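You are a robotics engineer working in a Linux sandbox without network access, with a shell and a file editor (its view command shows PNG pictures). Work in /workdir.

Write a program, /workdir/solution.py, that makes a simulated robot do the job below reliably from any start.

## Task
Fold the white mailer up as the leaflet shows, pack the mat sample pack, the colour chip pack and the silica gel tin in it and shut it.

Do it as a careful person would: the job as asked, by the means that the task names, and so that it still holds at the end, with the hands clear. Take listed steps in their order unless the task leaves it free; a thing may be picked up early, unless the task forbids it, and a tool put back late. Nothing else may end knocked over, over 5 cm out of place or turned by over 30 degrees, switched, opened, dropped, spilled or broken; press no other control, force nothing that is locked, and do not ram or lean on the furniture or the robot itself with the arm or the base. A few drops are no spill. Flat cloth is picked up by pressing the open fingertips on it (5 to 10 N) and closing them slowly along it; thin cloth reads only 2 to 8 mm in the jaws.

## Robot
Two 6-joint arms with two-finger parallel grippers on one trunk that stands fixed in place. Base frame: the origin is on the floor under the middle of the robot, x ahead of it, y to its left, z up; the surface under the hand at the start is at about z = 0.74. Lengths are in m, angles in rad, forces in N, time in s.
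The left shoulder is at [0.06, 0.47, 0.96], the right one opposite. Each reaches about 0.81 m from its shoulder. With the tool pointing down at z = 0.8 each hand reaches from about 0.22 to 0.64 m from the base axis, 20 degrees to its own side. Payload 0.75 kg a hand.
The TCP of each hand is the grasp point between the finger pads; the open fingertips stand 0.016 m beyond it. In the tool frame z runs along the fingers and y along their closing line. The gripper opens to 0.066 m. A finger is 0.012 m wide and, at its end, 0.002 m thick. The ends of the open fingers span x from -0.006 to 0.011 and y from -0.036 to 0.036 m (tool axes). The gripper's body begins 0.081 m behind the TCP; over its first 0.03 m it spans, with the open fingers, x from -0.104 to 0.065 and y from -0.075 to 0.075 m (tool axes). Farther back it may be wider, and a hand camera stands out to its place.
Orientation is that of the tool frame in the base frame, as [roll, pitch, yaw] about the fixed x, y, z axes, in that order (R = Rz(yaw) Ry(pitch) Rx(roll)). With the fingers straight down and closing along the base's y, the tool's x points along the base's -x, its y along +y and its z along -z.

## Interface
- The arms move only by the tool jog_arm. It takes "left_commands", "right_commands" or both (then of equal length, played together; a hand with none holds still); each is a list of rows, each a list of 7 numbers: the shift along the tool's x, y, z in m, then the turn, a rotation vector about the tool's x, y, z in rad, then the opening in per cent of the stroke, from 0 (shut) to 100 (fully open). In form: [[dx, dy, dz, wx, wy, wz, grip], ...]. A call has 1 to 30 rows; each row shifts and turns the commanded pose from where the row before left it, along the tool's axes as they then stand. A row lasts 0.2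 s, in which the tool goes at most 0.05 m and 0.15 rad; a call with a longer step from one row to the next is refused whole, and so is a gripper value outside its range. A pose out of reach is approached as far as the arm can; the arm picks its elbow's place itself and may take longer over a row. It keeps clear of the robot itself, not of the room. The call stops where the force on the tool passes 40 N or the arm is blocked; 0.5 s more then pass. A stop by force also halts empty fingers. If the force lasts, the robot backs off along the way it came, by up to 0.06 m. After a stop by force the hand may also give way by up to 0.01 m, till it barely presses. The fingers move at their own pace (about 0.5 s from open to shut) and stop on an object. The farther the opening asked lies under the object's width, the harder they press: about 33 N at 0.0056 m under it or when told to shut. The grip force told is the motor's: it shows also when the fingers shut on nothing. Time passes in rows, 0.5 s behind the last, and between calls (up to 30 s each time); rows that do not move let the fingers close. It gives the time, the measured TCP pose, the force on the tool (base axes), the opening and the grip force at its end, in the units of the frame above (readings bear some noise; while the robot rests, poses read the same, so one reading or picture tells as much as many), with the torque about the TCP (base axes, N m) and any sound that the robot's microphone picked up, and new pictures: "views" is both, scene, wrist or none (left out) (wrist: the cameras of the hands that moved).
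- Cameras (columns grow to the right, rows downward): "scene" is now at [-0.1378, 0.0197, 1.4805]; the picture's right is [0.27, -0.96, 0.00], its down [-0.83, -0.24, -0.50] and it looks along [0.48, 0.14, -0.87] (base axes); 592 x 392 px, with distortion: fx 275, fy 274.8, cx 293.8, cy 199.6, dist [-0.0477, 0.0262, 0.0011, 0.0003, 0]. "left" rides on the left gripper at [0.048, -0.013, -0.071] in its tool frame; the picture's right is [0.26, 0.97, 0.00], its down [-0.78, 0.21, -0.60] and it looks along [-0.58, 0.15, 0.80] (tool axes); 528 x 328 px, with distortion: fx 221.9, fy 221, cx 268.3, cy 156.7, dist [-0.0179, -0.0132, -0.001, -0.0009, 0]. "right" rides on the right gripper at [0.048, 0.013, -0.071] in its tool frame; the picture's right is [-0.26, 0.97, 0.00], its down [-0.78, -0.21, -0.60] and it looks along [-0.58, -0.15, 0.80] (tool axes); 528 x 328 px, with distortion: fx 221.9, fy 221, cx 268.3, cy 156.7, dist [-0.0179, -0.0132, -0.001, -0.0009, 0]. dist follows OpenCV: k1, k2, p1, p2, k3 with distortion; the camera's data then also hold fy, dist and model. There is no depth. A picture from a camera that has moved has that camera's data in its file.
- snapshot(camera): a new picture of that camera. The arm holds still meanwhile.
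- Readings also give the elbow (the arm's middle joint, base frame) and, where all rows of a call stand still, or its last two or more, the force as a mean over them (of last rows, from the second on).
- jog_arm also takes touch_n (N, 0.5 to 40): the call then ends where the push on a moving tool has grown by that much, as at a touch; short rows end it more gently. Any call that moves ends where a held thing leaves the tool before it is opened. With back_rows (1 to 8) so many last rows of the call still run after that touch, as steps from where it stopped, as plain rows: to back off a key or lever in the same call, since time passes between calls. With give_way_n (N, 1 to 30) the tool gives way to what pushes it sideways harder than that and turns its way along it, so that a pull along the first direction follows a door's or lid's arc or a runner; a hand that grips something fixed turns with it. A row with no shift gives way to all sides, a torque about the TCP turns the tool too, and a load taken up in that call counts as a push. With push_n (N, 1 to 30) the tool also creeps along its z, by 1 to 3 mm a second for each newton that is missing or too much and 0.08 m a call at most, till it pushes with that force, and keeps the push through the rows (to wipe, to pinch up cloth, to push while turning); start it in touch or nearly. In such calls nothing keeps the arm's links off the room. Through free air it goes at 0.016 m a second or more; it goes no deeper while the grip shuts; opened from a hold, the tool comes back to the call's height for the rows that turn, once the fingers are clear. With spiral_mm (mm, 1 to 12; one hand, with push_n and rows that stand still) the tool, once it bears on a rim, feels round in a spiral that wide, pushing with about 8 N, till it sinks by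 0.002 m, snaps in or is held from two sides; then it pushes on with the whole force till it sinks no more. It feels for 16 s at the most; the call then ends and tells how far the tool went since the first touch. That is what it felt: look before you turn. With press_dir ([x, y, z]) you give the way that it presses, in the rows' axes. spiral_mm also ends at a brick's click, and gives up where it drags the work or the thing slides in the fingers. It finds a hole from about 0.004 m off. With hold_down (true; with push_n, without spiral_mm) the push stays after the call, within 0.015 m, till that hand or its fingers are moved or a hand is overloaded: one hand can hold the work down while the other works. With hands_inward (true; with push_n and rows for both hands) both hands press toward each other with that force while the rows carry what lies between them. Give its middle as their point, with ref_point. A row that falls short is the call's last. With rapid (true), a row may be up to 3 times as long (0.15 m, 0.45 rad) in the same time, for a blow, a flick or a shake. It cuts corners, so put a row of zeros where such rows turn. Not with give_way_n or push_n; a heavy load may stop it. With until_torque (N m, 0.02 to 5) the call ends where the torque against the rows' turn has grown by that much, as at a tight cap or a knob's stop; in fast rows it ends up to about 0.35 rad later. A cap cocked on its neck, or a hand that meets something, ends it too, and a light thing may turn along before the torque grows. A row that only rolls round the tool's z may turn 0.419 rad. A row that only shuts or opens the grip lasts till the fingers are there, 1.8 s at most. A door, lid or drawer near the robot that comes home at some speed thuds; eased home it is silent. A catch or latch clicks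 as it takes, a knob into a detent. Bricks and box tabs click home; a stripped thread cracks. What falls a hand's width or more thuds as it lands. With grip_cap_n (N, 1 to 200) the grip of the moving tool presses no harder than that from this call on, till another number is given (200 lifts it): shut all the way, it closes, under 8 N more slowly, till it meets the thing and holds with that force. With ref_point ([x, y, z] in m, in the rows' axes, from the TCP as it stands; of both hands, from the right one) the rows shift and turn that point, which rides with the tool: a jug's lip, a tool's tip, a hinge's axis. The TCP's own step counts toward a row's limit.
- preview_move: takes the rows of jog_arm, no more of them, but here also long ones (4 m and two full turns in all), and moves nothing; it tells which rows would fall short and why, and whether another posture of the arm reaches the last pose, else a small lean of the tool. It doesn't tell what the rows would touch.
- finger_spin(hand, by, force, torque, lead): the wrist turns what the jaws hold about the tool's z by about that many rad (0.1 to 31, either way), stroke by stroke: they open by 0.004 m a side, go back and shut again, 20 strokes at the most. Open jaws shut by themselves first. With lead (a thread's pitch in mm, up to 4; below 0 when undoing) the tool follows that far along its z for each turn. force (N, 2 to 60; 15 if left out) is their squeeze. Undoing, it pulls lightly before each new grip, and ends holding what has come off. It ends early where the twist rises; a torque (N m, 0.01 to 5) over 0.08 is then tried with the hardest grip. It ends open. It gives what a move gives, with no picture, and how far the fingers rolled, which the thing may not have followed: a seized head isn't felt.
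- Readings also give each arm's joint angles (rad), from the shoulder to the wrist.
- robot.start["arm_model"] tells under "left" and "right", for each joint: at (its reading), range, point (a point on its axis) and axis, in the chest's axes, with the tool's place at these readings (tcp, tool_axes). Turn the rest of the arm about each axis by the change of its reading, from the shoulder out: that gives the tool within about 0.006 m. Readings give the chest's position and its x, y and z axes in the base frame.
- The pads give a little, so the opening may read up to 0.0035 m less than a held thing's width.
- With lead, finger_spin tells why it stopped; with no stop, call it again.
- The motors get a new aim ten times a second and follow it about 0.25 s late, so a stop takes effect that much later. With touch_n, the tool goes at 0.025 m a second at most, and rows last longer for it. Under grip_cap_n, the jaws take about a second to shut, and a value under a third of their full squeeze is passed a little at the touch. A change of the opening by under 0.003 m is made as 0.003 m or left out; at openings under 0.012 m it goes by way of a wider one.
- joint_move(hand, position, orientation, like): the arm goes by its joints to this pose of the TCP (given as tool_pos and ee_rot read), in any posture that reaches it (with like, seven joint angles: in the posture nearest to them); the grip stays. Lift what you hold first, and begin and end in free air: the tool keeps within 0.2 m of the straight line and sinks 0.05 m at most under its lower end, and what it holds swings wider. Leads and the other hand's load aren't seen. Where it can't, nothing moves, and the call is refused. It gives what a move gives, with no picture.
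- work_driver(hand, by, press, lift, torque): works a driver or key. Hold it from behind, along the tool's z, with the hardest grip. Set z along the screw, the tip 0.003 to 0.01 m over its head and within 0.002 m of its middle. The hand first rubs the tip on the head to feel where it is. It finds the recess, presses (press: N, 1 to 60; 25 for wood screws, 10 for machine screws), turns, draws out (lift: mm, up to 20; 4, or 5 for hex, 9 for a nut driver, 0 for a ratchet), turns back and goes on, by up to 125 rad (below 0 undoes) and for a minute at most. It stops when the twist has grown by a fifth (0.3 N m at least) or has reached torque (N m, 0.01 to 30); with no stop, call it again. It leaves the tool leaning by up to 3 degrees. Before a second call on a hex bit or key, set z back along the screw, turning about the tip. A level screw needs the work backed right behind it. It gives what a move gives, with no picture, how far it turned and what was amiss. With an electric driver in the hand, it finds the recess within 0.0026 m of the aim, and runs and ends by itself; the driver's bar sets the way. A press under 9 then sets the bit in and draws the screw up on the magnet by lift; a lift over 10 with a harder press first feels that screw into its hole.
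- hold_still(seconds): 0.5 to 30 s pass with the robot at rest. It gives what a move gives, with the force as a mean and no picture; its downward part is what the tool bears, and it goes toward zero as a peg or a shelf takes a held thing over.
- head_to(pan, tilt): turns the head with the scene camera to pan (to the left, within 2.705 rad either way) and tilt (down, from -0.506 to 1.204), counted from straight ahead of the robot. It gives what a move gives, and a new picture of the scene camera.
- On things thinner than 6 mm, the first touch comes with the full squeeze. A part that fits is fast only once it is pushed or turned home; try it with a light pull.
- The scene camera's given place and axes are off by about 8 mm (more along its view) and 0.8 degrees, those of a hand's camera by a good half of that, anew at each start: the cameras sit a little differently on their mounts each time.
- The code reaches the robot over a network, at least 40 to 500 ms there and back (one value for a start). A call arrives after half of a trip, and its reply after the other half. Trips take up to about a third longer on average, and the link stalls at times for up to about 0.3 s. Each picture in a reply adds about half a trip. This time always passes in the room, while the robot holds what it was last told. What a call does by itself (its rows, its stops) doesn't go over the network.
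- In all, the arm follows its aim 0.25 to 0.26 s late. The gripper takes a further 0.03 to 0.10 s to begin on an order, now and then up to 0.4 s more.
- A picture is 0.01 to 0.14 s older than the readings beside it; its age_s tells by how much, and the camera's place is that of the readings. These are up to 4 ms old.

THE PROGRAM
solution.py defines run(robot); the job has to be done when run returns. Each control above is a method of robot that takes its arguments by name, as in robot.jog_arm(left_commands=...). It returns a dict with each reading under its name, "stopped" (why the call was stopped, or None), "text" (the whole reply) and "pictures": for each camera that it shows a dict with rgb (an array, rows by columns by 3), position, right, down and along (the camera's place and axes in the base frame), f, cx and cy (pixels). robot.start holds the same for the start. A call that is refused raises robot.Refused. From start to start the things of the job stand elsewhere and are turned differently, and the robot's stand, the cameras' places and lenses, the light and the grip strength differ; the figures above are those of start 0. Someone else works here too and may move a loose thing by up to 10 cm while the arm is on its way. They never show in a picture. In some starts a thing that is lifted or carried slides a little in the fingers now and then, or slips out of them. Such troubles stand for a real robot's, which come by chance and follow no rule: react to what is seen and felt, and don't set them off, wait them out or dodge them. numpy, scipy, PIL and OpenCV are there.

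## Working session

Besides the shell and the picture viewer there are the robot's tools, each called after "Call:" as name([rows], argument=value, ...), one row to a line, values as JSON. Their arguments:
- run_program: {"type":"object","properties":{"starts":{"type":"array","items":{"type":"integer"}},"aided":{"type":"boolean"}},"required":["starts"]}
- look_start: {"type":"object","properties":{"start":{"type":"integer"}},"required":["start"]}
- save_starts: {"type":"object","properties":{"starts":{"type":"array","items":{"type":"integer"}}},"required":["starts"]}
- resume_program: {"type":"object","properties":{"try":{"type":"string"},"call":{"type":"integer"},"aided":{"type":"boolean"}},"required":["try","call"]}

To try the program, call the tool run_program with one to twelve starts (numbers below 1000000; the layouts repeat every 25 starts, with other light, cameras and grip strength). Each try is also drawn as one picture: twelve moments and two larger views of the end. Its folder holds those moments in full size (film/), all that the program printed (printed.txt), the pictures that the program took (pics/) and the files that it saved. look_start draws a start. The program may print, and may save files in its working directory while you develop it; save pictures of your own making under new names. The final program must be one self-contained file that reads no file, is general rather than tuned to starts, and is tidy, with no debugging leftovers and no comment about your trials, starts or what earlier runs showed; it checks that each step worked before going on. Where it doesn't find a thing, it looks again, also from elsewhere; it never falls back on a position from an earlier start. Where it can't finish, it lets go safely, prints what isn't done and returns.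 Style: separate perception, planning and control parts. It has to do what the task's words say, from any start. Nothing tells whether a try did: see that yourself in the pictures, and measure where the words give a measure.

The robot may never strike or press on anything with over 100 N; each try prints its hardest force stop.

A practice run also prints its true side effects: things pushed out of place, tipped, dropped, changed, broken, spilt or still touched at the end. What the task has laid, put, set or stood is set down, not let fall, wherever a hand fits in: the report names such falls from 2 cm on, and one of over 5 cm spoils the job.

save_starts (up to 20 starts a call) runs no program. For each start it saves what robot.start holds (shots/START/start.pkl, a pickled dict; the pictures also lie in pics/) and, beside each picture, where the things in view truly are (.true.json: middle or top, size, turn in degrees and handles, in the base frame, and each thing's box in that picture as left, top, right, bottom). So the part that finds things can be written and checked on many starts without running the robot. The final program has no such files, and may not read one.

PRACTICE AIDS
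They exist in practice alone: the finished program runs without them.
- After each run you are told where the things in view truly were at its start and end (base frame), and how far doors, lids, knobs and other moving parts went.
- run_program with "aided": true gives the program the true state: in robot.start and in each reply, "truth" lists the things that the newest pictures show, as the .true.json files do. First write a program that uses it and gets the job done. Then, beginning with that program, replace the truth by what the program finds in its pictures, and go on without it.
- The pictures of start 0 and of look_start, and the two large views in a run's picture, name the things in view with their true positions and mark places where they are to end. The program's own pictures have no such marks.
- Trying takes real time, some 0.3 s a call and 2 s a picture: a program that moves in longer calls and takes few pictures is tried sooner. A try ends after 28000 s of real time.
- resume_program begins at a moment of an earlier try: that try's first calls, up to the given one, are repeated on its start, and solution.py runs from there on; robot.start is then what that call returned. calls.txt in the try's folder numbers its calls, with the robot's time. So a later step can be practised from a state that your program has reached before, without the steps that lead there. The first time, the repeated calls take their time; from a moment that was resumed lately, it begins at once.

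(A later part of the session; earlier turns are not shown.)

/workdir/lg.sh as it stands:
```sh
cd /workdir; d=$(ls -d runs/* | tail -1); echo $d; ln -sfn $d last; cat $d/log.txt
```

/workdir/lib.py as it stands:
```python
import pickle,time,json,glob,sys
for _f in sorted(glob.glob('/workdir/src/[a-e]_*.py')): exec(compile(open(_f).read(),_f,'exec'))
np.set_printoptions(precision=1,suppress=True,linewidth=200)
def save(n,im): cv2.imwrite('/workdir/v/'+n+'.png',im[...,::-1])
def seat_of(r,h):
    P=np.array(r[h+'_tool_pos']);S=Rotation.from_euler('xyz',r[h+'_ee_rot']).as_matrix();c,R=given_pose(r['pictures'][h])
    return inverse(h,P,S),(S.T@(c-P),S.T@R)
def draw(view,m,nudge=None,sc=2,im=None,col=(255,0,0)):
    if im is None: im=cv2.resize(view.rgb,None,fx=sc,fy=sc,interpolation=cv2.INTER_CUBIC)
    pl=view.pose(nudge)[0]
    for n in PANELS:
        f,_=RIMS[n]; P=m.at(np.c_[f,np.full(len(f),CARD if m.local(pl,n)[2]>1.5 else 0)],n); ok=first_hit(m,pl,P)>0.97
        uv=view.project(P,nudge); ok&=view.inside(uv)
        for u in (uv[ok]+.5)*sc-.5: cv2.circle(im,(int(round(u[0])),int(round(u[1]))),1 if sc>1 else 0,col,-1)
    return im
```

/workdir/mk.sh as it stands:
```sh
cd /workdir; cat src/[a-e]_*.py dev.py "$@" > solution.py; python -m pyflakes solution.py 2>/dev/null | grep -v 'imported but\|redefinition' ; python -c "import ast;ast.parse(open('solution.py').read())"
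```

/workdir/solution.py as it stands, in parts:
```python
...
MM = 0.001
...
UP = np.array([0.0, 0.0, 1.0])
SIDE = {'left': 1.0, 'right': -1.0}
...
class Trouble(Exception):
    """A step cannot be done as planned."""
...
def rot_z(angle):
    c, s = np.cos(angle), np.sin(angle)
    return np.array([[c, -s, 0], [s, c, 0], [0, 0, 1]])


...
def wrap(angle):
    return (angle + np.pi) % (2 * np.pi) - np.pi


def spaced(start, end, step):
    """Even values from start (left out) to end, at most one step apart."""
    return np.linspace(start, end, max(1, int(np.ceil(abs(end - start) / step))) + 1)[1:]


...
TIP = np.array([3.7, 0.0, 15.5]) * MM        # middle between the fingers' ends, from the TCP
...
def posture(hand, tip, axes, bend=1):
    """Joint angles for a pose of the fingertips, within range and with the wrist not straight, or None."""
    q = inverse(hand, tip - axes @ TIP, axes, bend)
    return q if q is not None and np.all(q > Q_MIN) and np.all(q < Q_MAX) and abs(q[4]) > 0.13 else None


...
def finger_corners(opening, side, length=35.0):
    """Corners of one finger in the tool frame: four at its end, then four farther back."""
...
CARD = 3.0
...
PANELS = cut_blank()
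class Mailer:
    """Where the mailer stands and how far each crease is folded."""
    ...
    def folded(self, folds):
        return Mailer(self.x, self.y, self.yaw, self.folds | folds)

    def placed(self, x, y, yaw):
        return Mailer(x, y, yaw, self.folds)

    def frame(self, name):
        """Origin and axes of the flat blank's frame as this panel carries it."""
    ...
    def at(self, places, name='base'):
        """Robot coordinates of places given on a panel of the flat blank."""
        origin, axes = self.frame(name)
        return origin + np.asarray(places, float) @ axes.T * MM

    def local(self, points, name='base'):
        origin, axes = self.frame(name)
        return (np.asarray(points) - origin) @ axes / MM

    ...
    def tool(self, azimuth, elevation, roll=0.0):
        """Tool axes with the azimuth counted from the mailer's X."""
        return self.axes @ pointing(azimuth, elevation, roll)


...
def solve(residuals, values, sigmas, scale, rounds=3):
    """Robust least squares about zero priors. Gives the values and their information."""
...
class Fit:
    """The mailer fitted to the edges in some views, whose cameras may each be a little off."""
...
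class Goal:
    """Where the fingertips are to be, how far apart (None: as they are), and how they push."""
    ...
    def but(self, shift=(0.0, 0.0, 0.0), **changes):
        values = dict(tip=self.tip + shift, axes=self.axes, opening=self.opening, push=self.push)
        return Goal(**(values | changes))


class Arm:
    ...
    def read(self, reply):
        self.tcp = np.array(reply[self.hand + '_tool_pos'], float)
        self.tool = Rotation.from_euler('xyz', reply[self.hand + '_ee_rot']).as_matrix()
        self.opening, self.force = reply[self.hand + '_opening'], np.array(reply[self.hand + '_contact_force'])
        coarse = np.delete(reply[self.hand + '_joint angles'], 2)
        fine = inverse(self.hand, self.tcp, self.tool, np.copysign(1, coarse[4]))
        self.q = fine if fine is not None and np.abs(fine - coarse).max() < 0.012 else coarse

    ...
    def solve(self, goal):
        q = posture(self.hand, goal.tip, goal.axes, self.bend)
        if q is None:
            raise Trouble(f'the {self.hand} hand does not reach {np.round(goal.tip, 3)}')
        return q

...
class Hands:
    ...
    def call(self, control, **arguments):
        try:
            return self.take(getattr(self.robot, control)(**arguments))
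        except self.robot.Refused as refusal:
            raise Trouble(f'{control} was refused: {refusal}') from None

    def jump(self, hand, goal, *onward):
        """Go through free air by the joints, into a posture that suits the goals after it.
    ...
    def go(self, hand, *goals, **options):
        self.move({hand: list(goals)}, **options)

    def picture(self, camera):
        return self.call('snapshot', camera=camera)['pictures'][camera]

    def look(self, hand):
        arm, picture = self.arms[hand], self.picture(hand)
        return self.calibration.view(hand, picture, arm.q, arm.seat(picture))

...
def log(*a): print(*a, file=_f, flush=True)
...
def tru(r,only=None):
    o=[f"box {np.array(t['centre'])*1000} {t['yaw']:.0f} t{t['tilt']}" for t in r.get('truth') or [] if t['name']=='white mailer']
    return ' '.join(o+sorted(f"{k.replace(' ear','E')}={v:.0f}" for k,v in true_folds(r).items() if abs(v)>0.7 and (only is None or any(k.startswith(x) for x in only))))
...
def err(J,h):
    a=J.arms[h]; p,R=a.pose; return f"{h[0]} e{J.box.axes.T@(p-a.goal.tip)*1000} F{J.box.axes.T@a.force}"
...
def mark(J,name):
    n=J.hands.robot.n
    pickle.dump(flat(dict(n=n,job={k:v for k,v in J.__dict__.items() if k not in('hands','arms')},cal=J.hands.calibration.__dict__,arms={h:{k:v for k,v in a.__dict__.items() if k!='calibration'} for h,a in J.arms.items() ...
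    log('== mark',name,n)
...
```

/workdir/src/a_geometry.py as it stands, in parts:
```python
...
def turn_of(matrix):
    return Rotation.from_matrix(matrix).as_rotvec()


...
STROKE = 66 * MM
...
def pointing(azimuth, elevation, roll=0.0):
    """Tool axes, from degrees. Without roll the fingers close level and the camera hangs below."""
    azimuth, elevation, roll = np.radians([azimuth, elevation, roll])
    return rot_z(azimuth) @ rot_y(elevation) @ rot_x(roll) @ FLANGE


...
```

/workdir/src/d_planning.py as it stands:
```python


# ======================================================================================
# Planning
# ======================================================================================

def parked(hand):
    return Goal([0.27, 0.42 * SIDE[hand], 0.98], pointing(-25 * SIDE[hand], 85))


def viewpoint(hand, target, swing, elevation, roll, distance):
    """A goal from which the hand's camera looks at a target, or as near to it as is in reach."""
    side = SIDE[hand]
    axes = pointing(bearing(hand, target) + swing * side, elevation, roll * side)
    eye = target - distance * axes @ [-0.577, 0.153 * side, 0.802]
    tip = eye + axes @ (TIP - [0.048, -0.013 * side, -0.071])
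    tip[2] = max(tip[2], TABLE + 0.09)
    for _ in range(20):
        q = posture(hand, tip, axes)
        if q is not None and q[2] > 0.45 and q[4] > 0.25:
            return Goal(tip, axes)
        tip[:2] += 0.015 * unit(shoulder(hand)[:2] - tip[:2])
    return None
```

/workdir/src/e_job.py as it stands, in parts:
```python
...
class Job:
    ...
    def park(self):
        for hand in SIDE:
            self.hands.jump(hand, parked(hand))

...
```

View /workdir/last/film.png

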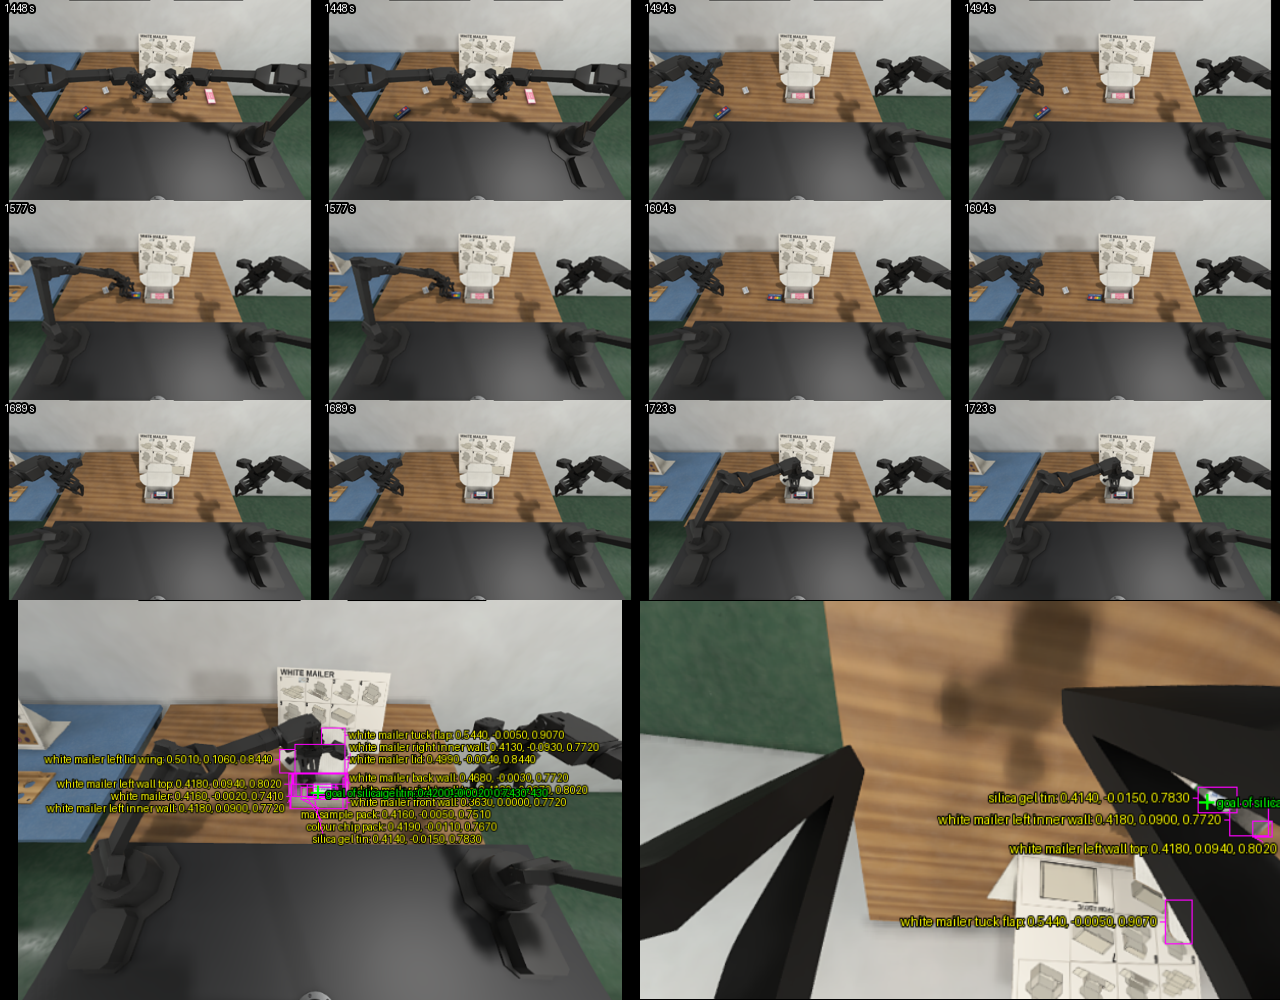

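```bash
cd /workdir && cat >> src/d_planning.py <<'E'


def touching(point, normal, axes, opening=0.0, gap=0.0):
    """A goal with the fingers' ends that far (mm) off the surface through point."""
    ends = np.vstack([finger_corners(opening, side)[:4] for side in (1, -1)]) - TIP
    return Goal(point + normal * (gap * MM - np.min(ends @ axes.T @ normal)), axes, opening)


def pressing(point, axes, force, opening=0.0):
    """Goals that set the fingertips on a level surface and press on it."""
    rest = touching(point, UP, axes, opening)
    return [rest.but(UP * 0.03), rest.but(UP * 0.004), rest.but(UP * -0.0005, push=-UP * force)]


def lifting(box, name, edge, axes, angle, preload=7.0):
    """Goals that raise a flat flap by the friction of a fingertip pushed against its edge."""
    outward = box.frame(name)[1] @ PANELS[name].outward
    start = touching(box.at([*edge, 0], name), UP, axes, gap=-0.3)
    beside = touching(start.tip, outward, axes).tip - box.at([*edge, 0], name)
    goals = [start.but(tip=box.at([*edge, 0], name) + beside + outward * out * MM + UP * up * MM)
             for out, up in ((7, 25), (7, 3), (5, 0), (-preload, 0))]
    for fold in spaced(box.folds[name], angle, 8):
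        inner = np.array([*edge, 0]) - PANELS[name].outward * preload
        goals.append(start.but(tip=box.folded({name: fold}).at(inner, name) + beside))
    return goals


def sweeping(box, name, place, axes, folds, gap=0.0):
    """Goals with the fingertips on a panel's outer face while it turns through some folds."""
    goals = []
    for fold in folds:
        shape = box.folded({name: fold})
        goals.append(touching(shape.at([*place, 0], name), -shape.frame(name)[1][:, 2], axes, gap=gap))
    return goals
E
cat > hand.py <<'E'
# rough hand model for dry checks
def _boxpts(lo,hi,st=8):
    g=np.stack(np.meshgrid(*[np.linspace(a,b,max(2,int((b-a)/st)+1)) for a,b in zip(lo,hi)],indexing='ij'),-1).reshape(-1,3)
    return g[np.any((g==lo)|(g==hi),1)]/1000
def hand_points(h,opening):
    o=opening*500; P={'cam':_boxpts((33,-13*SIDE[h]-15,-105),(65,-13*SIDE[h]+15,-66)),'body':_boxpts((-38,-max(52,o+42),-150),(38,max(52,o+42),-81)),'d405':_boxpts((-104,-25,-140),(-38,25,-81)),'wrist':_boxpts((-30,-30,-220),(30,30,-150))}
    F=[]
    for s in(1,-1):
        for L in np.arange(0.01,97,4):
            c=finger_corners(opening,s,L)[4:]; c[:,0]=np.clip(c[:,0],-.036,.027)
            u,v=np.meshgrid(*[np.linspace(0,1,2+int(L/12))]*2); u=u.reshape(-1,1);v=v.reshape(-1,1); F.append((c[0]*(1-v)+c[1]*v)*(1-u)+(c[2]*(1-v)+c[3]*v)*u)
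    P['fing']=np.vstack(F); return P
def placed_points(h,g): return {k:g.tip+(v-TIP)@g.axes.T for k,v in hand_points(h,g.opening).items()}
def hand_gap(gl,gr):
    from scipy.spatial import cKDTree
    if np.linalg.norm(gl.tip-gr.tip)>0.42: return (999,'')
    A=placed_points('left',gl);B=placed_points('right',gr); T=cKDTree(np.vstack(list(B.values())))
    return min((round(T.query(v)[0].min()*1000),k) for k,v in A.items())
E
cat > dry.py <<'E'
# dry run of solution.py's exp with a perfect robot: python dry.py
import os,sys,pickle; os.makedirs('/tmp/dry',exist_ok=True); os.chdir('/tmp/dry')
G={}; exec(compile(open('/workdir/solution.py').read(),'solution.py','exec'),G); exec(open('/workdir/hand.py').read(),G); np=G['np']
class Fake:
    class Refused(Exception): pass
    def __init__(s): s.d=pickle.load(open('/workdir/shots/7/start.pkl','rb')); s.d['text']=''; s.start=s.d
    def __getattr__(s,n): return lambda **k: dict(s.d,pictures={} if n in('jog_arm','joint_move') else s.d['pictures'])
H=G['Hands']; om=H.move; A=G['Arm']; oro=A.row_to; trace=[]
def row_to(s,g): trace.append((s.hand,g,s.solve(g))); return oro(s,g)
A.row_to=row_to
def move(s,paths,*a,**k):
    trace.clear(); cur={h:x.goal for h,x in s.arms.items()}; om(s,paths,*a,**k)
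    T={h:[t for t in trace if t[0]==h] for h in paths}; n=len(next(iter(T.values()))); gap=(999,''); low=(999,'')
    for i in list(range(0,n,2))+[n-1]:
        for h in T:
            cur[h]=T[h][i][1]; low=min(low,*[(round((v[:,2].min()-.74)*1000),k) for k,v in G['placed_points'](h,cur[h]).items() if k!='fing'])
        gap=min(gap,G['hand_gap'](cur['left'],cur['right']))
    if gap[0]<15 or low[0]<12: print('  WARN call',s.robot.n,list(paths),'gap',gap,'low',low)
H.move=move
G['DRY']=True; G['err']=lambda J,h:''; G['run'](Fake()); t=open('log.txt').read().split('\n'); print('\n'.join(t[-int(sys.argv[1]) if len(sys.argv)>1 else -6:]))
E
cat > exp.py <<'E'
RESUME='009_start7/mark_cal.pkl'
def exp(J):
    H=J.hands; B=J.box
    for a in J.arms.values(): a.bend=1
    def see(tag): H.picture('scene'); log(tag,*[err(J,h) for h in SIDE],tru(H.robot.last))
    hold=pressing(B.at([15,35,CARD]),B.tool(-15,55,0),6)
    H.jump('left',hold[0].but(UP*0.04),*hold); H.go('left',*hold,pace=0.01); see('hold')
    A=B.tool(115,52,90); L=lifting(B,'front',(22,-112.7),A,56)
    S=sweeping(B,'front',(22,-100),A,np.arange(10,170,8))
    H.jump('right',L[0].but(UP*0.04),*L,*S); H.go('right',*L[:3],pace=0.008); see('beside')
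    H.go('right',L[3],pace=0.004); see('preload')
    H.go('right',*L[4:7],pace=0.004); see('24')
    H.go('right',*L[7:],pace=0.004); see('56')
    out=B.axes@[0,-1,0]
    H.go('right',L[-1].but(out*0.02+UP*0.005),L[-1].but(out*0.045),pace=0.01); see('released')
    low=L[1].but(UP*-0.001)
    for top in (70,90,110,130,150,165):
        S=sweeping(B,'front',(22,-100),A,np.r_[np.arange(14,top-3,8),top])
        H.go('right',low,*S,pace=0.008); see(f'to {top}')
        H.go('right',*S[::-1][:-2],pace=0.015); see('   back')
    H.call('hold_still',seconds=25); see('25 s later')
E
sh mk.sh exp.py; python dry.py
```

```text
   back   
to 165   
   back   
25 s later   
calls 70 time 4
```

Call:
resume_program(try="009_start7", call=30, aided=true)

```text
start 7: the program ran to its end; ended at 64 s after 4 calls; force stops 0; side effects: sm box is still touched; picture: runs/011_start7/film.png
truly, at the start (base frame, m): white mailer middle [0.354, 0.041, 0.741], turned -92.0 degrees; mat sample pack middle [0.621, -0.254, 0.748], turned 118.0 degrees; white mailer inside top [0.358, 0.041, 0.743], turned -92.0 degrees; colour chip pack middle [0.417, 0.331, 0.748], turned -97.0 degrees; silica gel tin middle [0.554, 0.305, 0.748], turned -56.0 degrees; white mailer left inner wall middle [0.36, 0.237, 0.741], turned to 0.0 degrees (shut 90.0, open 0.0); white mailer right front ear middle [0.269, -0.075, 0.741], turned to -0.0 degrees (shut 90.0, open 0.0); white mailer right outer wall middle [0.351, -0.088, 0.741], turned to -0.0 degrees (shut 90.0, open 0.0); white mailer left wall top middle [0.359, 0.204, 0.741], turned to 0.0 degrees (shut 90.0, open 0.0); white mailer right wall top middle [0.35, -0.122, 0.741], turned to 0.0 degrees (shut 90.0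, open 0.0); white mailer right inner wall middle [0.349, -0.155, 0.741], turned to 0.0 degrees (shut 90.0, open 0.0); white mailer front wall middle [0.272, 0.043, 0.741], turned to -0.0 degrees (shut 90.0, open 0.0); white mailer left back ear middle [0.439, 0.156, 0.741], turned to 0.0 degrees (shut 90.0, open 0.0); white mailer left outer wall middle [0.358, 0.17, 0.741], turned to -0.0 degrees (shut 90.0, open 0.0); white mailer left lid wing middle [0.522, 0.145, 0.741], turned to 0.0 degrees (shut 90.0, open 0.0); white mailer right back ear middle [0.433, -0.079, 0.741], turned to 0.0 degrees (shut 90.0, open 0.0)
truly, at the end (base frame, m): white mailer middle [0.355, 0.04, 0.741], turned -92.0 degrees; mat sample pack middle [0.621, -0.254, 0.748], turned 118.0 degrees; white mailer inside top [0.359, 0.04, 0.743], turned -92.0 degrees; colour chip pack middle [0.417, 0.331, 0.748], turned -97.0 degrees; silica gel tin middle [0.554, 0.305, 0.748], turned -56.0 degrees; white mailer back wall middle [0.438, 0.038, 0.741], turned to 0.0 degrees (shut 90.0, open 0.0); white mailer front wall middle [0.272, 0.042, 0.742], turned to 0.0 degrees (shut 90.0, open 0.0); white mailer right back ear middle [0.433, -0.08, 0.742], turned to 0.0 degrees (shut 90.0, open 0.0); white mailer right outer wall middle [0.351, -0.089, 0.741], turned to 0.0 degrees (shut 90.0, open 0.0); white mailer lid middle [0.52, 0.035, 0.742], turned to 0.0 degrees (shut 90.0, open 0.0); white mailer left back ear middle [0.44, 0.155, 0.742], turned to 0.0 degrees (shut 90.0, open 0.0); white mailer left outer wall middle [0.359, 0.169, 0.742], turned to 0.0 degrees (shut 90.0, open 0.0); white mailer right wall top middle [0.35, -0.123, 0.742], turned to -0.0 degrees (shut 90.0, open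 0.0); white mailer right front ear middle [0.27, -0.076, 0.742], turned to 0.0 degrees (shut 90.0, open 0.0); white mailer right lid wing middle [0.517, -0.074, 0.742], turned to -0.0 degrees (shut 90.0, open 0.0); white mailer left front ear middle [0.277, 0.16, 0.742], turned to -0.0 degrees (shut 90.0, open 0.0)
truly, parts that move: white mailer left inner wall turns from 90 (shut) to 0 (open) degrees: 0 at the start, 0 to 0 on the way, 0 at the end; white mailer right front ear turns from 90 (shut) to 0 (open) degrees: -0 at the start, -0 to -0 on the way, 0 at the end; white mailer right outer wall turns from 90 (shut) to 0 (open) degrees: -0 at the start, -0 to -0 on the way, 0 at the end; white mailer left wall top turns from 90 (shut) to 0 (open) degrees: 0 at the start, 0 to 0 on the way, 0 at the end; white mailer right wall top turns from 90 (shut) to 0 (open) degrees: 0 at the start, 0 to 0 on the way, -0 at the end; white mailer right inner wall turns from 90 (shut) to 0 (open) degrees: 0 at the start, 0 to 0 on the way, 0 at the end; white mailer front wall turns from 90 (shut) to 0 (open) degrees: -0 at the start, -0 to -0 on the way, 0 at the end; white mailer left back ear turns from 90 (shut) to 0 (open) degrees: 0 at the start, 0 to 0 on the way, 0 at the end
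```

```bash
cd /workdir && sh lg.sh
```

```text
runs/011_start7
hold l e[ 1.9 -0.8  1.4] F[-2.7 -3.  13.7] r e[ 0.9 -0.6  1.9] F[-0.3  2.   0.7] box [355.  40. 741.] -92 t0
Traceback (most recent call last):
  File "solution.py", line 881, in run
    try: exp(J)
         ~~~^^^
  File "solution.py", line 894, in exp
    H.jump('right',L[0].but(UP*0.04),*L,*S); H.go('right',*L[:3],pace=0.008); see('beside')
    ~~~~~~^^^^^^^^^^^^^^^^^^^^^^^^^^^^^^^^^
  File "solution.py", line 686, in jump
    self.call('joint_move', hand=hand, position=place.tolist(), like=np.insert(q, 2, 0.0).tolist(),
    ~~~~~~~~~^^^^^^^^^^^^^^^^^^^^^^^^^^^^^^^^^^^^^^^^^^^^^^^^^^^^^^^^^^^^^^^^^^^^^^^^^^^^^^^^^^^^^^
  File "solution.py", line 675, in call
    raise Trouble(f'{control} was refused: {refusal}') from None
<run_path>.Trouble: joint_move was refused: it found no way there; nothing moved

calls 33 time 2
```

```bash
cd /workdir && cat > exp.py <<'E'
RESUME='009_start7/mark_cal.pkl'
def preview(J,h,goals):
    a=J.arms[h]; cur=a.command; rows=[]
    for g in goals:
        p=g.tip-g.axes@TIP; rows.append([*(cur[1].T@(p-cur[0])),*turn_of(cur[1].T@g.axes),100*g.opening/STROKE]); cur=(p,g.axes)
    return J.hands.robot.robot.preview_move(**{h+'_commands':[list(map(float,r)) for r in rows]})
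def exp(J):
    H=J.hands; B=J.box
    for a in J.arms.values(): a.bend=1
    def probe(tag,A,p0,p1,op=0.):
        r=preview(J,'right',[Goal([0.32,-0.1,0.95],A,op),Goal(p0,A,op),Goal(p1,A,op)]); log(tag,[l[:330] for l in r['text'].split('\n') if not l.startswith(('clock','left_','right_','chest','head'))])
    V=pointing(90,90)
    probe('down on deck',V,[0.13,-0.1,0.95],[0.13,-0.1,0.76])
    probe('back, y side',V,[0.32,-0.1,0.745],[0.1,-0.1,0.745])
    probe('back, y side open',V,[0.32,-0.1,0.745],[0.1,-0.1,0.745],0.066)
    probe('back, tip',V,[0.32,-0.1,0.81],[0.1,-0.1,0.81])
    for az,el,ro in ((23,52,90),(23,52,-90),(60,52,90),(60,52,-90),(90,55,90),(90,55,-90),(23,66,90)):
        probe(f'{az} {el} {ro}',pointing(az,el,ro),[0.36,-0.02,0.745],[0.1,-0.02,0.745])
E
sh mk.sh exp.py
```

```text
(no output)
```

Call:
resume_program(try="009_start7", call=30)

```text
start 7: the program ran to its end; ended at 60 s after 11 calls; force stops 0; side effects: none; picture: runs/012_start7/film.png
truly, at the start (base frame, m): white mailer middle [0.354, 0.041, 0.741], turned -92.0 degrees; mat sample pack middle [0.621, -0.254, 0.748], turned 118.0 degrees; white mailer inside top [0.358, 0.041, 0.743], turned -92.0 degrees; colour chip pack middle [0.417, 0.331, 0.748], turned -97.0 degrees; silica gel tin middle [0.554, 0.305, 0.748], turned -56.0 degrees; white mailer left inner wall middle [0.36, 0.237, 0.741], turned to 0.0 degrees (shut 90.0, open 0.0); white mailer right front ear middle [0.269, -0.075, 0.741], turned to -0.0 degrees (shut 90.0, open 0.0); white mailer right outer wall middle [0.351, -0.088, 0.741], turned to -0.0 degrees (shut 90.0, open 0.0); white mailer left wall top middle [0.359, 0.204, 0.741], turned to 0.0 degrees (shut 90.0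, open 0.0); white mailer right wall top middle [0.35, -0.122, 0.741], turned to 0.0 degrees (shut 90.0, open 0.0); white mailer right inner wall middle [0.349, -0.155, 0.741], turned to 0.0 degrees (shut 90.0, open 0.0); white mailer front wall middle [0.272, 0.043, 0.741], turned to -0.0 degrees (shut 90.0, open 0.0); white mailer left back ear middle [0.439, 0.156, 0.741], turned to 0.0 degrees (shut 90.0, open 0.0); white mailer left outer wall middle [0.358, 0.17, 0.741], turned to -0.0 degrees (shut 90.0, open 0.0); white mailer left lid wing middle [0.522, 0.145, 0.741], turned to 0.0 degrees (shut 90.0, open 0.0); white mailer right back ear middle [0.433, -0.079, 0.741], turned to 0.0 degrees (shut 90.0, open 0.0)
truly, at the end (base frame, m): white mailer middle [0.354, 0.041, 0.741], turned -92.0 degrees; mat sample pack middle [0.621, -0.254, 0.748], turned 118.0 degrees; white mailer inside top [0.358, 0.041, 0.743], turned -92.0 degrees; colour chip pack middle [0.417, 0.331, 0.748], turned -97.0 degrees; silica gel tin middle [0.554, 0.305, 0.748], turned -56.0 degrees; white mailer left inner wall middle [0.36, 0.237, 0.741], turned to 0.0 degrees (shut 90.0, open 0.0); white mailer left wall top middle [0.359, 0.204, 0.741], turned to 0.0 degrees (shut 90.0, open 0.0); white mailer left front ear middle [0.276, 0.161, 0.741], turned to -0.0 degrees (shut 90.0, open 0.0); white mailer left outer wall middle [0.358, 0.17, 0.741], turned to -0.0 degrees (shut 90.0, open 0.0); white mailer right inner wall middle [0.349, -0.155, 0.741], turned to 0.0 degrees (shut 90.0, open 0.0); white mailer right wall top middle [0.35, -0.122, 0.741], turned to 0.0 degrees (shut 90.0, open 0.0); white mailer left back ear middle [0.439, 0.156, 0.741], turned to 0.0 degrees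 (shut 90.0, open 0.0); white mailer right outer wall middle [0.351, -0.088, 0.741], turned to -0.0 degrees (shut 90.0, open 0.0); white mailer right front ear middle [0.269, -0.075, 0.741], turned to -0.0 degrees (shut 90.0, open 0.0)
truly, parts that move: white mailer left inner wall turns from 90 (shut) to 0 (open) degrees: 0 at the start, 0 to 0 on the way, 0 at the end; white mailer right front ear turns from 90 (shut) to 0 (open) degrees: -0 at the start, -0 to -0 on the way, -0 at the end; white mailer right outer wall turns from 90 (shut) to 0 (open) degrees: -0 at the start, -0 to -0 on the way, -0 at the end; white mailer left wall top turns from 90 (shut) to 0 (open) degrees: 0 at the start, 0 to 0 on the way, 0 at the end; white mailer right wall top turns from 90 (shut) to 0 (open) degrees: 0 at the start, 0 to 0 on the way, 0 at the end; white mailer right inner wall turns from 90 (shut) to 0 (open) degrees: 0 at the start, 0 to 0 on the way, 0 at the end; white mailer front wall turns from 90 (shut) to 0 (open) degrees: -0 at the start, -0 to -0 on the way, -0 at the end; white mailer left back ear turns from 90 (shut) to 0 (open) degrees: 0 at the start, 0 to 0 on the way, 0 at the end
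```

```bash
cd /workdir && sh lg.sh
```

```text
runs/012_start7
down on deck ["right hand would fall short: row 3 (row 3: the arm would meet the robot's body; short by 0.077 m and 0.0 rad; no clear posture reaches the last pose from here)"]
back, y side ["right hand would fall short: row 3 (row 3: the arm would meet the robot's body; short by 0.151 m and 0.0 rad; no clear posture reaches the last pose from here)"]
back, y side open ["right hand would fall short: row 3 (row 3: the arm would meet the robot's body; short by 0.151 m and 0.0 rad; no clear posture reaches the last pose from here)"]
back, tip ["right hand would fall short: row 3 (row 3: the arm would meet the robot's body; short by 0.123 m and 0.0 rad; no clear posture reaches the last pose from here)"]
23 52 90 ['right hand would fall short: row 2, 3 (row 2: joint 6 at its end (1 is at the shoulder); short by 0.113 m and 0.0 rad; no clear posture reaches the last pose from here)']
23 52 -90 ["right hand would fall short: row 3 (row 3: the arm would meet the robot's body; short by 0.21 m and 0.0 rad; no clear posture reaches the last pose from here)"]
60 52 90 ['right hand would fall short: row 3 (row 3: joint 4 at its end (1 is at the shoulder); short by 0.206 m and 0.017 rad; no clear posture reaches the last pose from here)']
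60 52 -90 ['right hand would fall short: row 2, 3 (row 2: joint 6 at its end (1 is at the shoulder); short by 0.012 m and 0.017 rad; no clear posture reaches the last pose from here)']
90 55 90 ["right hand would fall short: row 3 (row 3: the arm would meet the robot's body; short by 0.138 m and 0.0 rad; no clear posture reaches the last pose from here)"]
90 55 -90 ['right hand would fall short: row 2, 3 (row 2: joint 6 at its end (1 is at the shoulder); short by 0.057 m and 0.017 rad; no clear posture reaches the last pose from here)']
23 66 90 ["right hand would fall short: row 3 (row 3: the arm would meet the robot's body; short by 0.187 m and 0.0 rad; no clear posture reaches the last pose from here)"]
calls 30 time 1
```

```bash
cd /workdir
cat >> src/d_planning.py <<'E'


# ------------------------------------------------------------------ sliding the flat blank

BENCH = (0.40, 0.0, -np.pi / 2)          # where the mailer is worked on: lid away from the robot
BALANCE = np.array([0.0, 70.0, 0.0])     # the blank is turned about this place


def slid(blank, target, share):
    """The blank that share of the way to a target pose."""
    yaw = blank.yaw + share * wrap(target.yaw - blank.yaw)
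    middle = (1 - share) * blank.at(BALANCE) + share * target.at(BALANCE)
    return blank.placed(*(middle - rot_z(yaw) @ BALANCE * MM)[:2], yaw)


def plan_slide(blank, target):
    """A place on the blank for each hand's fingertips, and the blank's poses as far as they take it."""
    tools = {hand: pointing(-85 * SIDE[hand], 66) for hand in SIDE}
    poses = [slid(blank, target, share) for share in np.linspace(0, 1, 13)]
    best = (0, 0.0, None)
    for middle in (10, 45):
        for angle in np.radians(np.arange(0, 360, 10)):
            arm = 98 * np.array([np.cos(angle), np.sin(angle), 0])
            places = {hand: [0, middle, CARD] + SIDE[hand] * arm for hand in SIDE}
            count, squareness = 0, np.inf
            for pose in poses:
                tips = {hand: pose.at(places[hand]) for hand in SIDE}
                apart = tips['left'][1] - tips['right'][1]
                if apart < 0.15 or any(tip[0] < 0.275 or posture(hand, tip, tools[hand]) is None
                                       for hand, tip in tips.items()):
                    break
                count, squareness = count + 1, min(squareness, apart)
            best = max(best, (count, squareness - middle * 1e-4, places), key=lambda option: option[:2])
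    if best[0] < 2:
        raise Trouble('the blank lies out of reach')
    return best[2], tools, poses[:best[0]]
E
cat >> src/e_job.py <<'E'

    def locate_blank(self):
        """Find the flat blank again through both hands' cameras."""
        views = []
        for hand in SIDE:
            goal = viewpoint(hand, self.box.at([0, 30, 0]), -15, 85, 0, 0.3)
            self.hands.jump(hand, goal.but(opening=STROKE))
            views.append(self.hands.look(hand))
        self.box = Fit(views, self.box, doubt=(15 * MM, 0.1), widths=(20, 12, 8, 5, 3, 2.5)).mailer

    def slide_blank(self, target):
        """Press on the blank with both hands and take it toward a target pose."""
        places, tools, poses = plan_slide(self.box, target)
        paths = {hand: pressing(self.box.at(places[hand]), tools[hand], 2.0) for hand in SIDE}
        for hand, path in paths.items():
            self.hands.jump(hand, path[0].but(UP * 0.03), *path)
        self.hands.move(paths, pace=0.012)
        pressed = {hand: path[-1] for hand, path in paths.items()}
        held = {hand: self.box.local(self.arms[hand].pose[0]) for hand in SIDE}
        self.hands.move({hand: [pressed[hand].but(pose.at(held[hand]) - self.box.at(held[hand])) for pose in poses]
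                         for hand in SIDE}, pace=0.012)
        for _ in range(3):
            lags = {hand: (poses[-1].at(held[hand]) - self.arms[hand].pose[0]) * [1, 1, 0] for hand in SIDE}
            if max(map(np.linalg.norm, lags.values())) < 2.5 * MM:
                break
            self.hands.move({hand: [self.arms[hand].goal.but(np.clip(lags[hand], -0.012, 0.012))] for hand in SIDE},
                            pace=0.004)
        self.release(*SIDE)
        self.box = poses[-1]

    def release(self, *hands):
        """Ease off where the fingertips are, then lift them."""
        paths = {}
        for hand in hands:
            eased = self.arms[hand].goal.but(tip=self.arms[hand].pose[0], push=np.zeros(3))
            paths[hand] = [eased, eased.but(UP * 0.006), eased.but(UP * 0.06)]
        self.hands.move(paths, pace=0.015)
E
cat > exp.py <<'E'
RESUME='009_start7/mark_cal.pkl'
def exp(J):
    H=J.hands; B=J.box
    for a in J.arms.values(): a.bend=1
    def see(tag): H.picture('scene'); log(tag,*[err(J,h) for h in SIDE],tru(H.robot.last))
    J.slide_blank(Mailer(*BENCH)); see('slid'); H.move({h:[J.arms[h].goal.but([0,0.08*SIDE[h],0.08],opening=STROKE)] for h in SIDE})
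    if not globals().get('DRY'): J.locate_blank()
    B=J.box; log(B.origin*1000,np.degrees(B.yaw)); J.park(); mark(J,'bench')
    hold=pressing(B.at([15,35,CARD]),B.tool(-15,55,0),4)
    H.jump('left',hold[0].but(UP*0.04),*hold); H.go('left',*hold,pace=0.01); see('hold')
    A=B.tool(165,56,ROLL); L=lifting(B,'front',(22,-112.7),A,56)
    S=sweeping(B,'front',(22,-100),A,np.arange(10,170,8))
    H.jump('right',L[0].but(UP*0.04),*L,*S); H.go('right',*L[:3],pace=0.008); see('beside')
    H.go('right',L[3],pace=0.004); see('preload')
    H.go('right',*L[4:7],pace=0.004); see('24')
    H.go('right',*L[7:],pace=0.004); see('56')
    out=B.axes@[0,-1,0]
    H.go('right',L[-1].but(out*0.02+UP*0.005),L[-1].but(out*0.045),pace=0.01); see('released')
    low=L[1].but(UP*-0.001)
    for top in (70,90,110,130,150,165):
        S=sweeping(B,'front',(22,-100),A,np.r_[np.arange(14,top-3,8),top])
        H.go('right',low,*S,pace=0.008); see(f'to {top}')
        H.go('right',*S[::-1][:-2],pace=0.015); see('   back')
    H.call('hold_still',seconds=25); see('25 s later')
ROLL=90
E
python -c "
from lib import *
B=Mailer(*BENCH)
for r in (90,-90): print(r,B.tool(165,56,r)[:,0]*100,[posture('right',B.at([22,-112,0]),B.tool(165,56,r),b) for b in (1,-1)])"
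sh mk.sh exp.py; python dry.py
```

```text
90 [-96.6  25.9  -0. ] [array([ 1. ,  0.6,  1.9,  1.5,  0.2, -0.2]), array([ 1. ,  0.6,  1.9, -1.6, -0.2,  2.9])]
-90 [ 96.6 -25.9  -0. ] [array([1. , 0.6, 2. , 1.6, 0.1, 2.9]), array([ 1. ,  0.6,  2. , -1.5, -0.1, -0.2])]
  WARN call 66 ['right'] gap (12, 'd405') low (53, 'body')
  WARN call 68 ['right'] gap (12, 'd405') low (72, 'body')
  WARN call 70 ['right'] gap (4, 'd405') low (53, 'body')
  WARN call 72 ['right'] gap (4, 'd405') low (72, 'body')
  WARN call 74 ['right'] gap (3, 'd405') low (53, 'body')
  WARN call 76 ['right'] gap (4, 'd405') low (72, 'body')
  WARN call 78 ['right'] gap (3, 'd405') low (53, 'body')
  WARN call 80 ['right'] gap (4, 'd405') low (68, 'body')
   back   
to 165   
   back   
25 s later   
calls 83 time 5
```

```bash
cd /workdir && sed -i 's/B.at(\[15,35,CARD\]),B.tool(-15,55,0)/B.at([5,35,CARD]),B.tool(-12,52,-90)/; s/B.tool(165,56,ROLL)/B.tool(178,58,ROLL)/' exp.py && sh mk.sh exp.py; python dry.py 3
```

```text
25 s later   
calls 83 time 5
```

Call:
resume_program(try="009_start7", call=30, aided=true)

```text
start 7: the program ran to its end; ended at 180 s after 55 calls; force stops 0; side effects: sm box is still touched; picture: runs/013_start7/film.png
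truly, at the start (base frame, m): white mailer middle [0.354, 0.041, 0.741], turned -92.0 degrees; mat sample pack middle [0.621, -0.254, 0.748], turned 118.0 degrees; white mailer inside top [0.358, 0.041, 0.743], turned -92.0 degrees; colour chip pack middle [0.417, 0.331, 0.748], turned -97.0 degrees; silica gel tin middle [0.554, 0.305, 0.748], turned -56.0 degrees; white mailer left inner wall middle [0.36, 0.237, 0.741], turned to 0.0 degrees (shut 90.0, open 0.0); white mailer right front ear middle [0.269, -0.075, 0.741], turned to -0.0 degrees (shut 90.0, open 0.0); white mailer right outer wall middle [0.351, -0.088, 0.741], turned to -0.0 degrees (shut 90.0, open 0.0); white mailer left wall top middle [0.359, 0.204, 0.741], turned to 0.0 degrees (shut 90.0, open 0.0); white mailer right wall top middle [0.35, -0.122, 0.741], turned to 0.0 degrees (shut 90.0, open 0.0); white mailer right inner wall middle [0.349, -0.155, 0.741], turned to 0.0 degrees (shut 90.0, open 0.0); white mailer front wall middle [0.272, 0.043, 0.741], turned to -0.0 degrees (shut 90.0, open 0.0); white mailer left back ear middle [0.439, 0.156, 0.741], turned to 0.0 degrees (shut 90.0, open 0.0); white mailer left outer wall middle [0.358, 0.17, 0.741], turned to -0.0 degrees (shut 90.0, open 0.0); white mailer left lid wing middle [0.522, 0.145, 0.741], turned to 0.0 degrees (shut 90.0, open 0.0); white mailer right back ear middle [0.433, -0.079, 0.741], turned to 0.0 degrees (shut 90.0, open 0.0)
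truly, at the end (base frame, m): white mailer middle [0.383, 0.008, 0.741], turned -96.0 degrees; mat sample pack middle [0.621, -0.254, 0.748], turned 118.0 degrees; white mailer inside top [0.387, 0.007, 0.743], turned -96.0 degrees; colour chip pack middle [0.417, 0.331, 0.748], turned -97.0 degrees; silica gel tin middle [0.554, 0.305, 0.748], turned -56.0 degrees; white mailer front wall middle [0.301, 0.016, 0.742], turned to 0.0 degrees (shut 90.0, open 0.0); white mailer back wall middle [0.466, -0.001, 0.741], turned to 0.0 degrees (shut 90.0, open 0.0); white mailer right front ear middle [0.29, -0.101, 0.742], turned to 0.0 degrees (shut 90.0, open 0.0); white mailer left back ear middle [0.477, 0.116, 0.742], turned to 0.1 degrees (shut 90.0, open 0.0); white mailer lid middle [0.547, -0.01, 0.741], turned to -0.0 degrees (shut 90.0, open 0.0); white mailer right back ear middle [0.452, -0.118, 0.742], turned to 0.0 degrees (shut 90.0, open 0.0); white mailer left outer wall middle [0.397, 0.136, 0.741], turned to 0.0 degrees (shut 90.0, open 0.0); white mailer right outer wall middle [0.37, -0.121, 0.742], turned to 0.1 degrees (shut 90.0, open 0.0); white mailer left front ear middle [0.315, 0.134, 0.742], turned to 0.0 degrees (shut 90.0, open 0.0); white mailer left wall top middle [0.4, 0.17, 0.742], turned to 0.0 degrees (shut 90.0, open 0.0); white mailer left lid wing middle [0.558, 0.099, 0.742], turned to 0.0 degrees (shut 90.0, open 0.0)
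truly, parts that move: white mailer left inner wall turns from 90 (shut) to 0 (open) degrees: 0 at the start, 0 to 0 on the way, 0 at the end; white mailer right front ear turns from 90 (shut) to 0 (open) degrees: -0 at the start, -0 to -0 on the way, 0 at the end; white mailer right outer wall turns from 90 (shut) to 0 (open) degrees: -0 at the start, -0 to 0.2 on the way, 0.1 at the end; white mailer left wall top turns from 90 (shut) to 0 (open) degrees: 0 at the start, 0 to 0 on the way, 0 at the end; white mailer right wall top turns from 90 (shut) to 0 (open) degrees: 0 at the start, 0 to 0 on the way, 0 at the end; white mailer right inner wall turns from 90 (shut) to 0 (open) degrees: 0 at the start, 0 to 0 on the way, 0 at the end; white mailer front wall turns from 90 (shut) to 0 (open) degrees: -0 at the start, -0 to 0.1 on the way, 0 at the end; white mailer left back ear turns from 90 (shut) to 0 (open) degrees: 0 at the start, 0 to 0.1 on the way, 0.1 at the end
```

```bash
cd /workdir && sh lg.sh
```

```text
runs/013_start7
slid l e[0.5 0.9 0.6] F[-0.3 -0.1 -2.4] r e[ 0.4 -0.6  0.9] F[-0.3  0.  -3.3] box [382.   9. 742.] -96 t0
[381.7   6.7 740. ] -96.30583010228966
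== mark bench 45
hold l e[0.  0.4 1. ] F[-2.8 -3.7  8.2] r e[ 1.1 -0.5  1.9] F[-0.4  2.5  0.5] box [382.   9. 741.] -96 t0
beside l e[0.1 0.6 0.9] F[-3.5 -3.5 10. ] r e[ 0.1 -2.3 -0.4] F[ 3.9 -0.5  4.4] box [383.   9. 741.] -96 t0
preload l e[0.2 0.7 0.9] F[-3.2 -2.6  9.5] r e[ -2.4 -10.5  -0.4] F[ 4.2 -4.3  5.9] box [383.   9. 741.] -96 t0
24 l e[0.3 0.7 0.9] F[-4.1 -3.  10.1] r e[-0.3 -0.1 -0. ] F[-0.2 -0.5 -3.3] box [383.   9. 741.] -96 t0
56 l e[0.3 0.7 0.9] F[-3.6 -3.5  9.2] r e[-0.6  0.4 -0.6] F[-0.4 -0.3 -3. ] box [383.   8. 741.] -96 t0
released l e[0.4 0.7 0.9] F[-2.7 -2.8  9.8] r e[-1.6  0.3  0.6] F[-3.6  1.8 -3.3] box [383.   8. 741.] -96 t0
to 70 l e[0.4 0.8 0.9] F[-4.5 -1.9 10. ] r e[ 0.8  0.4 -0.2] F[ 0.7 -0.1 -3.8] box [383.   8. 741.] -96 t0
   back l e[0.5 0.8 0.9] F[-2.1 -2.6 10.3] r e[ 0.5  0.5 -0.9] F[-0.9  0.4  1. ] box [383.   8. 741.] -96 t0
to 90 l e[0.5 0.9 0.9] F[-2.9 -3.7 10.2] r e[ 0.2 -0.1 -1.6] F[ 3.7 -1.7  1.7] box [383.   8. 741.] -96 t0
   back l e[0.8 0.7 1. ] F[-2.  -3.   8.8] r e[-0.6 -0.4  0.4] F[-0.4  0.7  0.7] box [383.   8. 741.] -96 t0
to 110 l e[0.9 0.7 1. ] F[-2.3 -2.6  8.8] r e[ 0.2  0.  -1.4] F[ 3.  -1.8  1.5] box [383.   8. 741.] -96 t0
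   back l e[0.9 0.8 1. ] F[-1.9 -2.   9.9] r e[-0.  -0.8  0.2] F[-1.3  0.8  1.4] box [383.   8. 741.] -96 t0
to 130 l e[1.  0.9 1. ] F[-1.9 -1.9 10.4] r e[-0.  -1.4 -1.4] F[ 3.8 -2.3  1.6] box [383.   8. 741.] -96 t0
   back l e[1.  0.9 1. ] F[-2.2 -2.2 10.2] r e[-0.4 -1.4 -1.9] F[-0.6  0.1  0.7] box [383.   8. 741.] -96 t0
to 150 l e[1.1 1.  1. ] F[-2.  -1.4  9.5] r e[-0.6 -3.1 -2.4] F[ 3.8 -2.3  1.6] box [383.   8. 741.] -96 t0
   back l e[1.1 1.  1. ] F[-2.1 -1.4  9.1] r e[-1.3 -1.3 -1.3] F[-0.4  0.6  1.3] box [383.   8. 741.] -96 t0
to 165 l e[1.2 1.  1. ] F[-1.7 -1.6  9.1] r e[ 0. -2. -2.] F[ 3.3 -2.5  0.8] box [383.   8. 741.] -96 t0
   back l e[1.2 1.1 1. ] F[-1.6 -0.2  9.6] r e[-2.3 -2.8 -2.3] F[-1.1  0.1  1.1] box [383.   8. 741.] -96 t0
25 s later l e[1.3 1.1 0.9] F[-1.4 -1.8  8.7] r e[ 0.7 -4.2 -6.5] F[ 1.1 -0.3 -0.3] box [383.   8. 741.] -96 t0
calls 85 time 60
```

```bash
cd /workdir && cat > exp.py <<'E'
RESUME='013_start7/mark_bench.pkl'
def exp(J):
    H=J.hands; B=J.box
    def see(tag): H.picture('scene'); log(tag,err(J,'right'),tru(H.robot.last))
    hold=pressing(B.at([85,0,CARD]),B.tool(-5,50,-90),8)
    H.jump('left',hold[0].but(UP*0.04),*hold); H.go('left',*hold,pace=0.01); see('hold')
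    out=B.axes[:,0]
    for az,el,roll,op,pre in ((180,45,90,0,8),(180,62,90,0,8),(180,45,90,0.012,8),(180,62,90,0.03,8),(180,80,90,0.03,8),(145,50,90,0,8),(145,50,-90,0,8),(100,62,90,0,8),(100,62,-90,0,8),(180,45,90,0,4)):
        A=B.tool(az,el,roll); e=B.at([224.7,0,0])
        g=touching(e,UP,A,op,gap=-0.3); ends=np.vstack([finger_corners(op,s)[:4] for s in(1,-1)])-TIP; W=ends@A.T; W=W[:4] if W[:4,2].min()<W[4:,2].min() else W[4:]
        g=g.but(-out*(W@out).min())
        P=[g.but(out*.007+UP*.025),g.but(out*.007+UP*.003),g.but(out*.004),g.but(-out*pre*MM),g.but(-out*pre*MM+UP*.005),g.but(-out*pre*MM+UP*.012)]
        try: H.jump('right',P[0].but(UP*0.04),*P)
        except Trouble as t: log(az,el,roll,t); continue
        H.go('right',*P[:3],pace=0.008); H.go('right',P[3],pace=0.004); log(f'{az} {el} {roll} {op} {pre}',err(J,'right'))
        H.go('right',P[4],pace=0.0015); see('    5')
        H.go('right',P[5],pace=0.002); see('   12')
        H.go('right',P[5].but(out*.022+UP*.002),P[0].but(UP*0.04),pace=0.015)
E
sh mk.sh exp.py; python dry.py 50 | grep -v '^ *5\|^ *12'
```

```text
hold  
180 45 90 0 8 
180 62 90 0 8 
180 45 90 0.012 8 
180 62 90 0.03 8 
180 80 90 0.03 8 
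145 50 90 0 8 
145 50 -90 0 8 
100 62 90 0 8 
100 62 -90 0 8 
180 45 90 0 4 
calls 128 time 6
```

Call:
resume_program(try="013_start7", call=45, aided=true)

```text
start 7: the program ran to its end; ended at 105 s after 14 calls; force stops 1, the hardest at 40 N; side effects: sm box is still touched; picture: runs/014_start7/film.png
truly, at the start (base frame, m): white mailer middle [0.354, 0.041, 0.741], turned -92.0 degrees; mat sample pack middle [0.621, -0.254, 0.748], turned 118.0 degrees; white mailer inside top [0.358, 0.041, 0.743], turned -92.0 degrees; colour chip pack middle [0.417, 0.331, 0.748], turned -97.0 degrees; silica gel tin middle [0.554, 0.305, 0.748], turned -56.0 degrees; white mailer left inner wall middle [0.36, 0.237, 0.741], turned to 0.0 degrees (shut 90.0, open 0.0); white mailer right front ear middle [0.269, -0.075, 0.741], turned to -0.0 degrees (shut 90.0, open 0.0); white mailer right outer wall middle [0.351, -0.088, 0.741], turned to -0.0 degrees (shut 90.0, open 0.0); white mailer left wall top middle [0.359, 0.204, 0.741], turned to 0.0 degrees (shut 90.0, open 0.0); white mailer right wall top middle [0.35, -0.122, 0.741], turned to 0.0 degrees (shut 90.0, open 0.0); white mailer right inner wall middle [0.349, -0.155, 0.741], turned to 0.0 degrees (shut 90.0, open 0.0); white mailer front wall middle [0.272, 0.043, 0.741], turned to -0.0 degrees (shut 90.0, open 0.0); white mailer left back ear middle [0.439, 0.156, 0.741], turned to 0.0 degrees (shut 90.0, open 0.0); white mailer left outer wall middle [0.358, 0.17, 0.741], turned to -0.0 degrees (shut 90.0, open 0.0); white mailer left lid wing middle [0.522, 0.145, 0.741], turned to 0.0 degrees (shut 90.0, open 0.0); white mailer right back ear middle [0.433, -0.079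, 0.741], turned to 0.0 degrees (shut 90.0, open 0.0)
truly, at the end (base frame, m): white mailer middle [0.385, 0.012, 0.741], turned -95.0 degrees; mat sample pack middle [0.621, -0.254, 0.748], turned 118.0 degrees; white mailer inside top [0.389, 0.011, 0.743], turned -95.0 degrees; colour chip pack middle [0.417, 0.331, 0.748], turned -97.0 degrees; silica gel tin middle [0.554, 0.305, 0.748], turned -56.0 degrees; white mailer right inner wall middle [0.368, -0.184, 0.742], turned to 0.0 degrees (shut 90.0, open 0.0); white mailer right outer wall middle [0.374, -0.117, 0.742], turned to 0.0 degrees (shut 90.0, open 0.0); white mailer right wall top middle [0.371, -0.151, 0.742], turned to -0.1 degrees (shut 90.0, open 0.0); white mailer right back ear middle [0.456, -0.113, 0.742], turned to 0.0 degrees (shut 90.0, open 0.0); white mailer right front ear middle [0.293, -0.099, 0.742], turned to 0.0 degrees (shut 90.0, open 0.0); white mailer back wall middle [0.468, 0.004, 0.742], turned to 0.0 degrees (shut 90.0, open 0.0); white mailer front wall middle [0.302, 0.019, 0.742], turned to 0.1 degrees (shut 90.0, open 0.0); white mailer right lid wing middle [0.539, -0.112, 0.742], turned to 0.0 degrees (shut 90.0, open 0.0); white mailer lid middle [0.549, -0.003, 0.742], turned to -0.0 degrees (shut 90.0, open 0.0); white mailer left outer wall middle [0.396, 0.14, 0.742], turned to 0.0 degrees (shut 90.0, open 0.0); white mailer left back ear middle [0.476, 0.122, 0.742], turned to 0.1 degrees (shut 90.0, open 0.0)
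truly, parts that move: white mailer left inner wall turns from 90 (shut) to 0 (open) degrees: 0 at the start, 0 to 0 on the way, 0 at the end; white mailer right front ear turns from 90 (shut) to 0 (open) degrees: -0 at the start, -0 to -0 on the way, 0 at the end; white mailer right outer wall turns from 90 (shut) to 0 (open) degrees: -0 at the start, -0 to 0.1 on the way, 0 at the end; white mailer left wall top turns from 90 (shut) to 0 (open) degrees: 0 at the start, 0 to 0 on the way, 0 at the end; white mailer right wall top turns from 90 (shut) to 0 (open) degrees: 0 at the start, -0.1 to 0 on the way, -0.1 at the end; white mailer right inner wall turns from 90 (shut) to 0 (open) degrees: 0 at the start, 0 to 0.1 on the way, 0 at the end; white mailer front wall turns from 90 (shut) to 0 (open) degrees: -0 at the start, -0 to 0.1 on the way, 0.1 at the end; white mailer left back ear turns from 90 (shut) to 0 (open) degrees: 0 at the start, 0 to 0.1 on the way, 0.1 at the end
```

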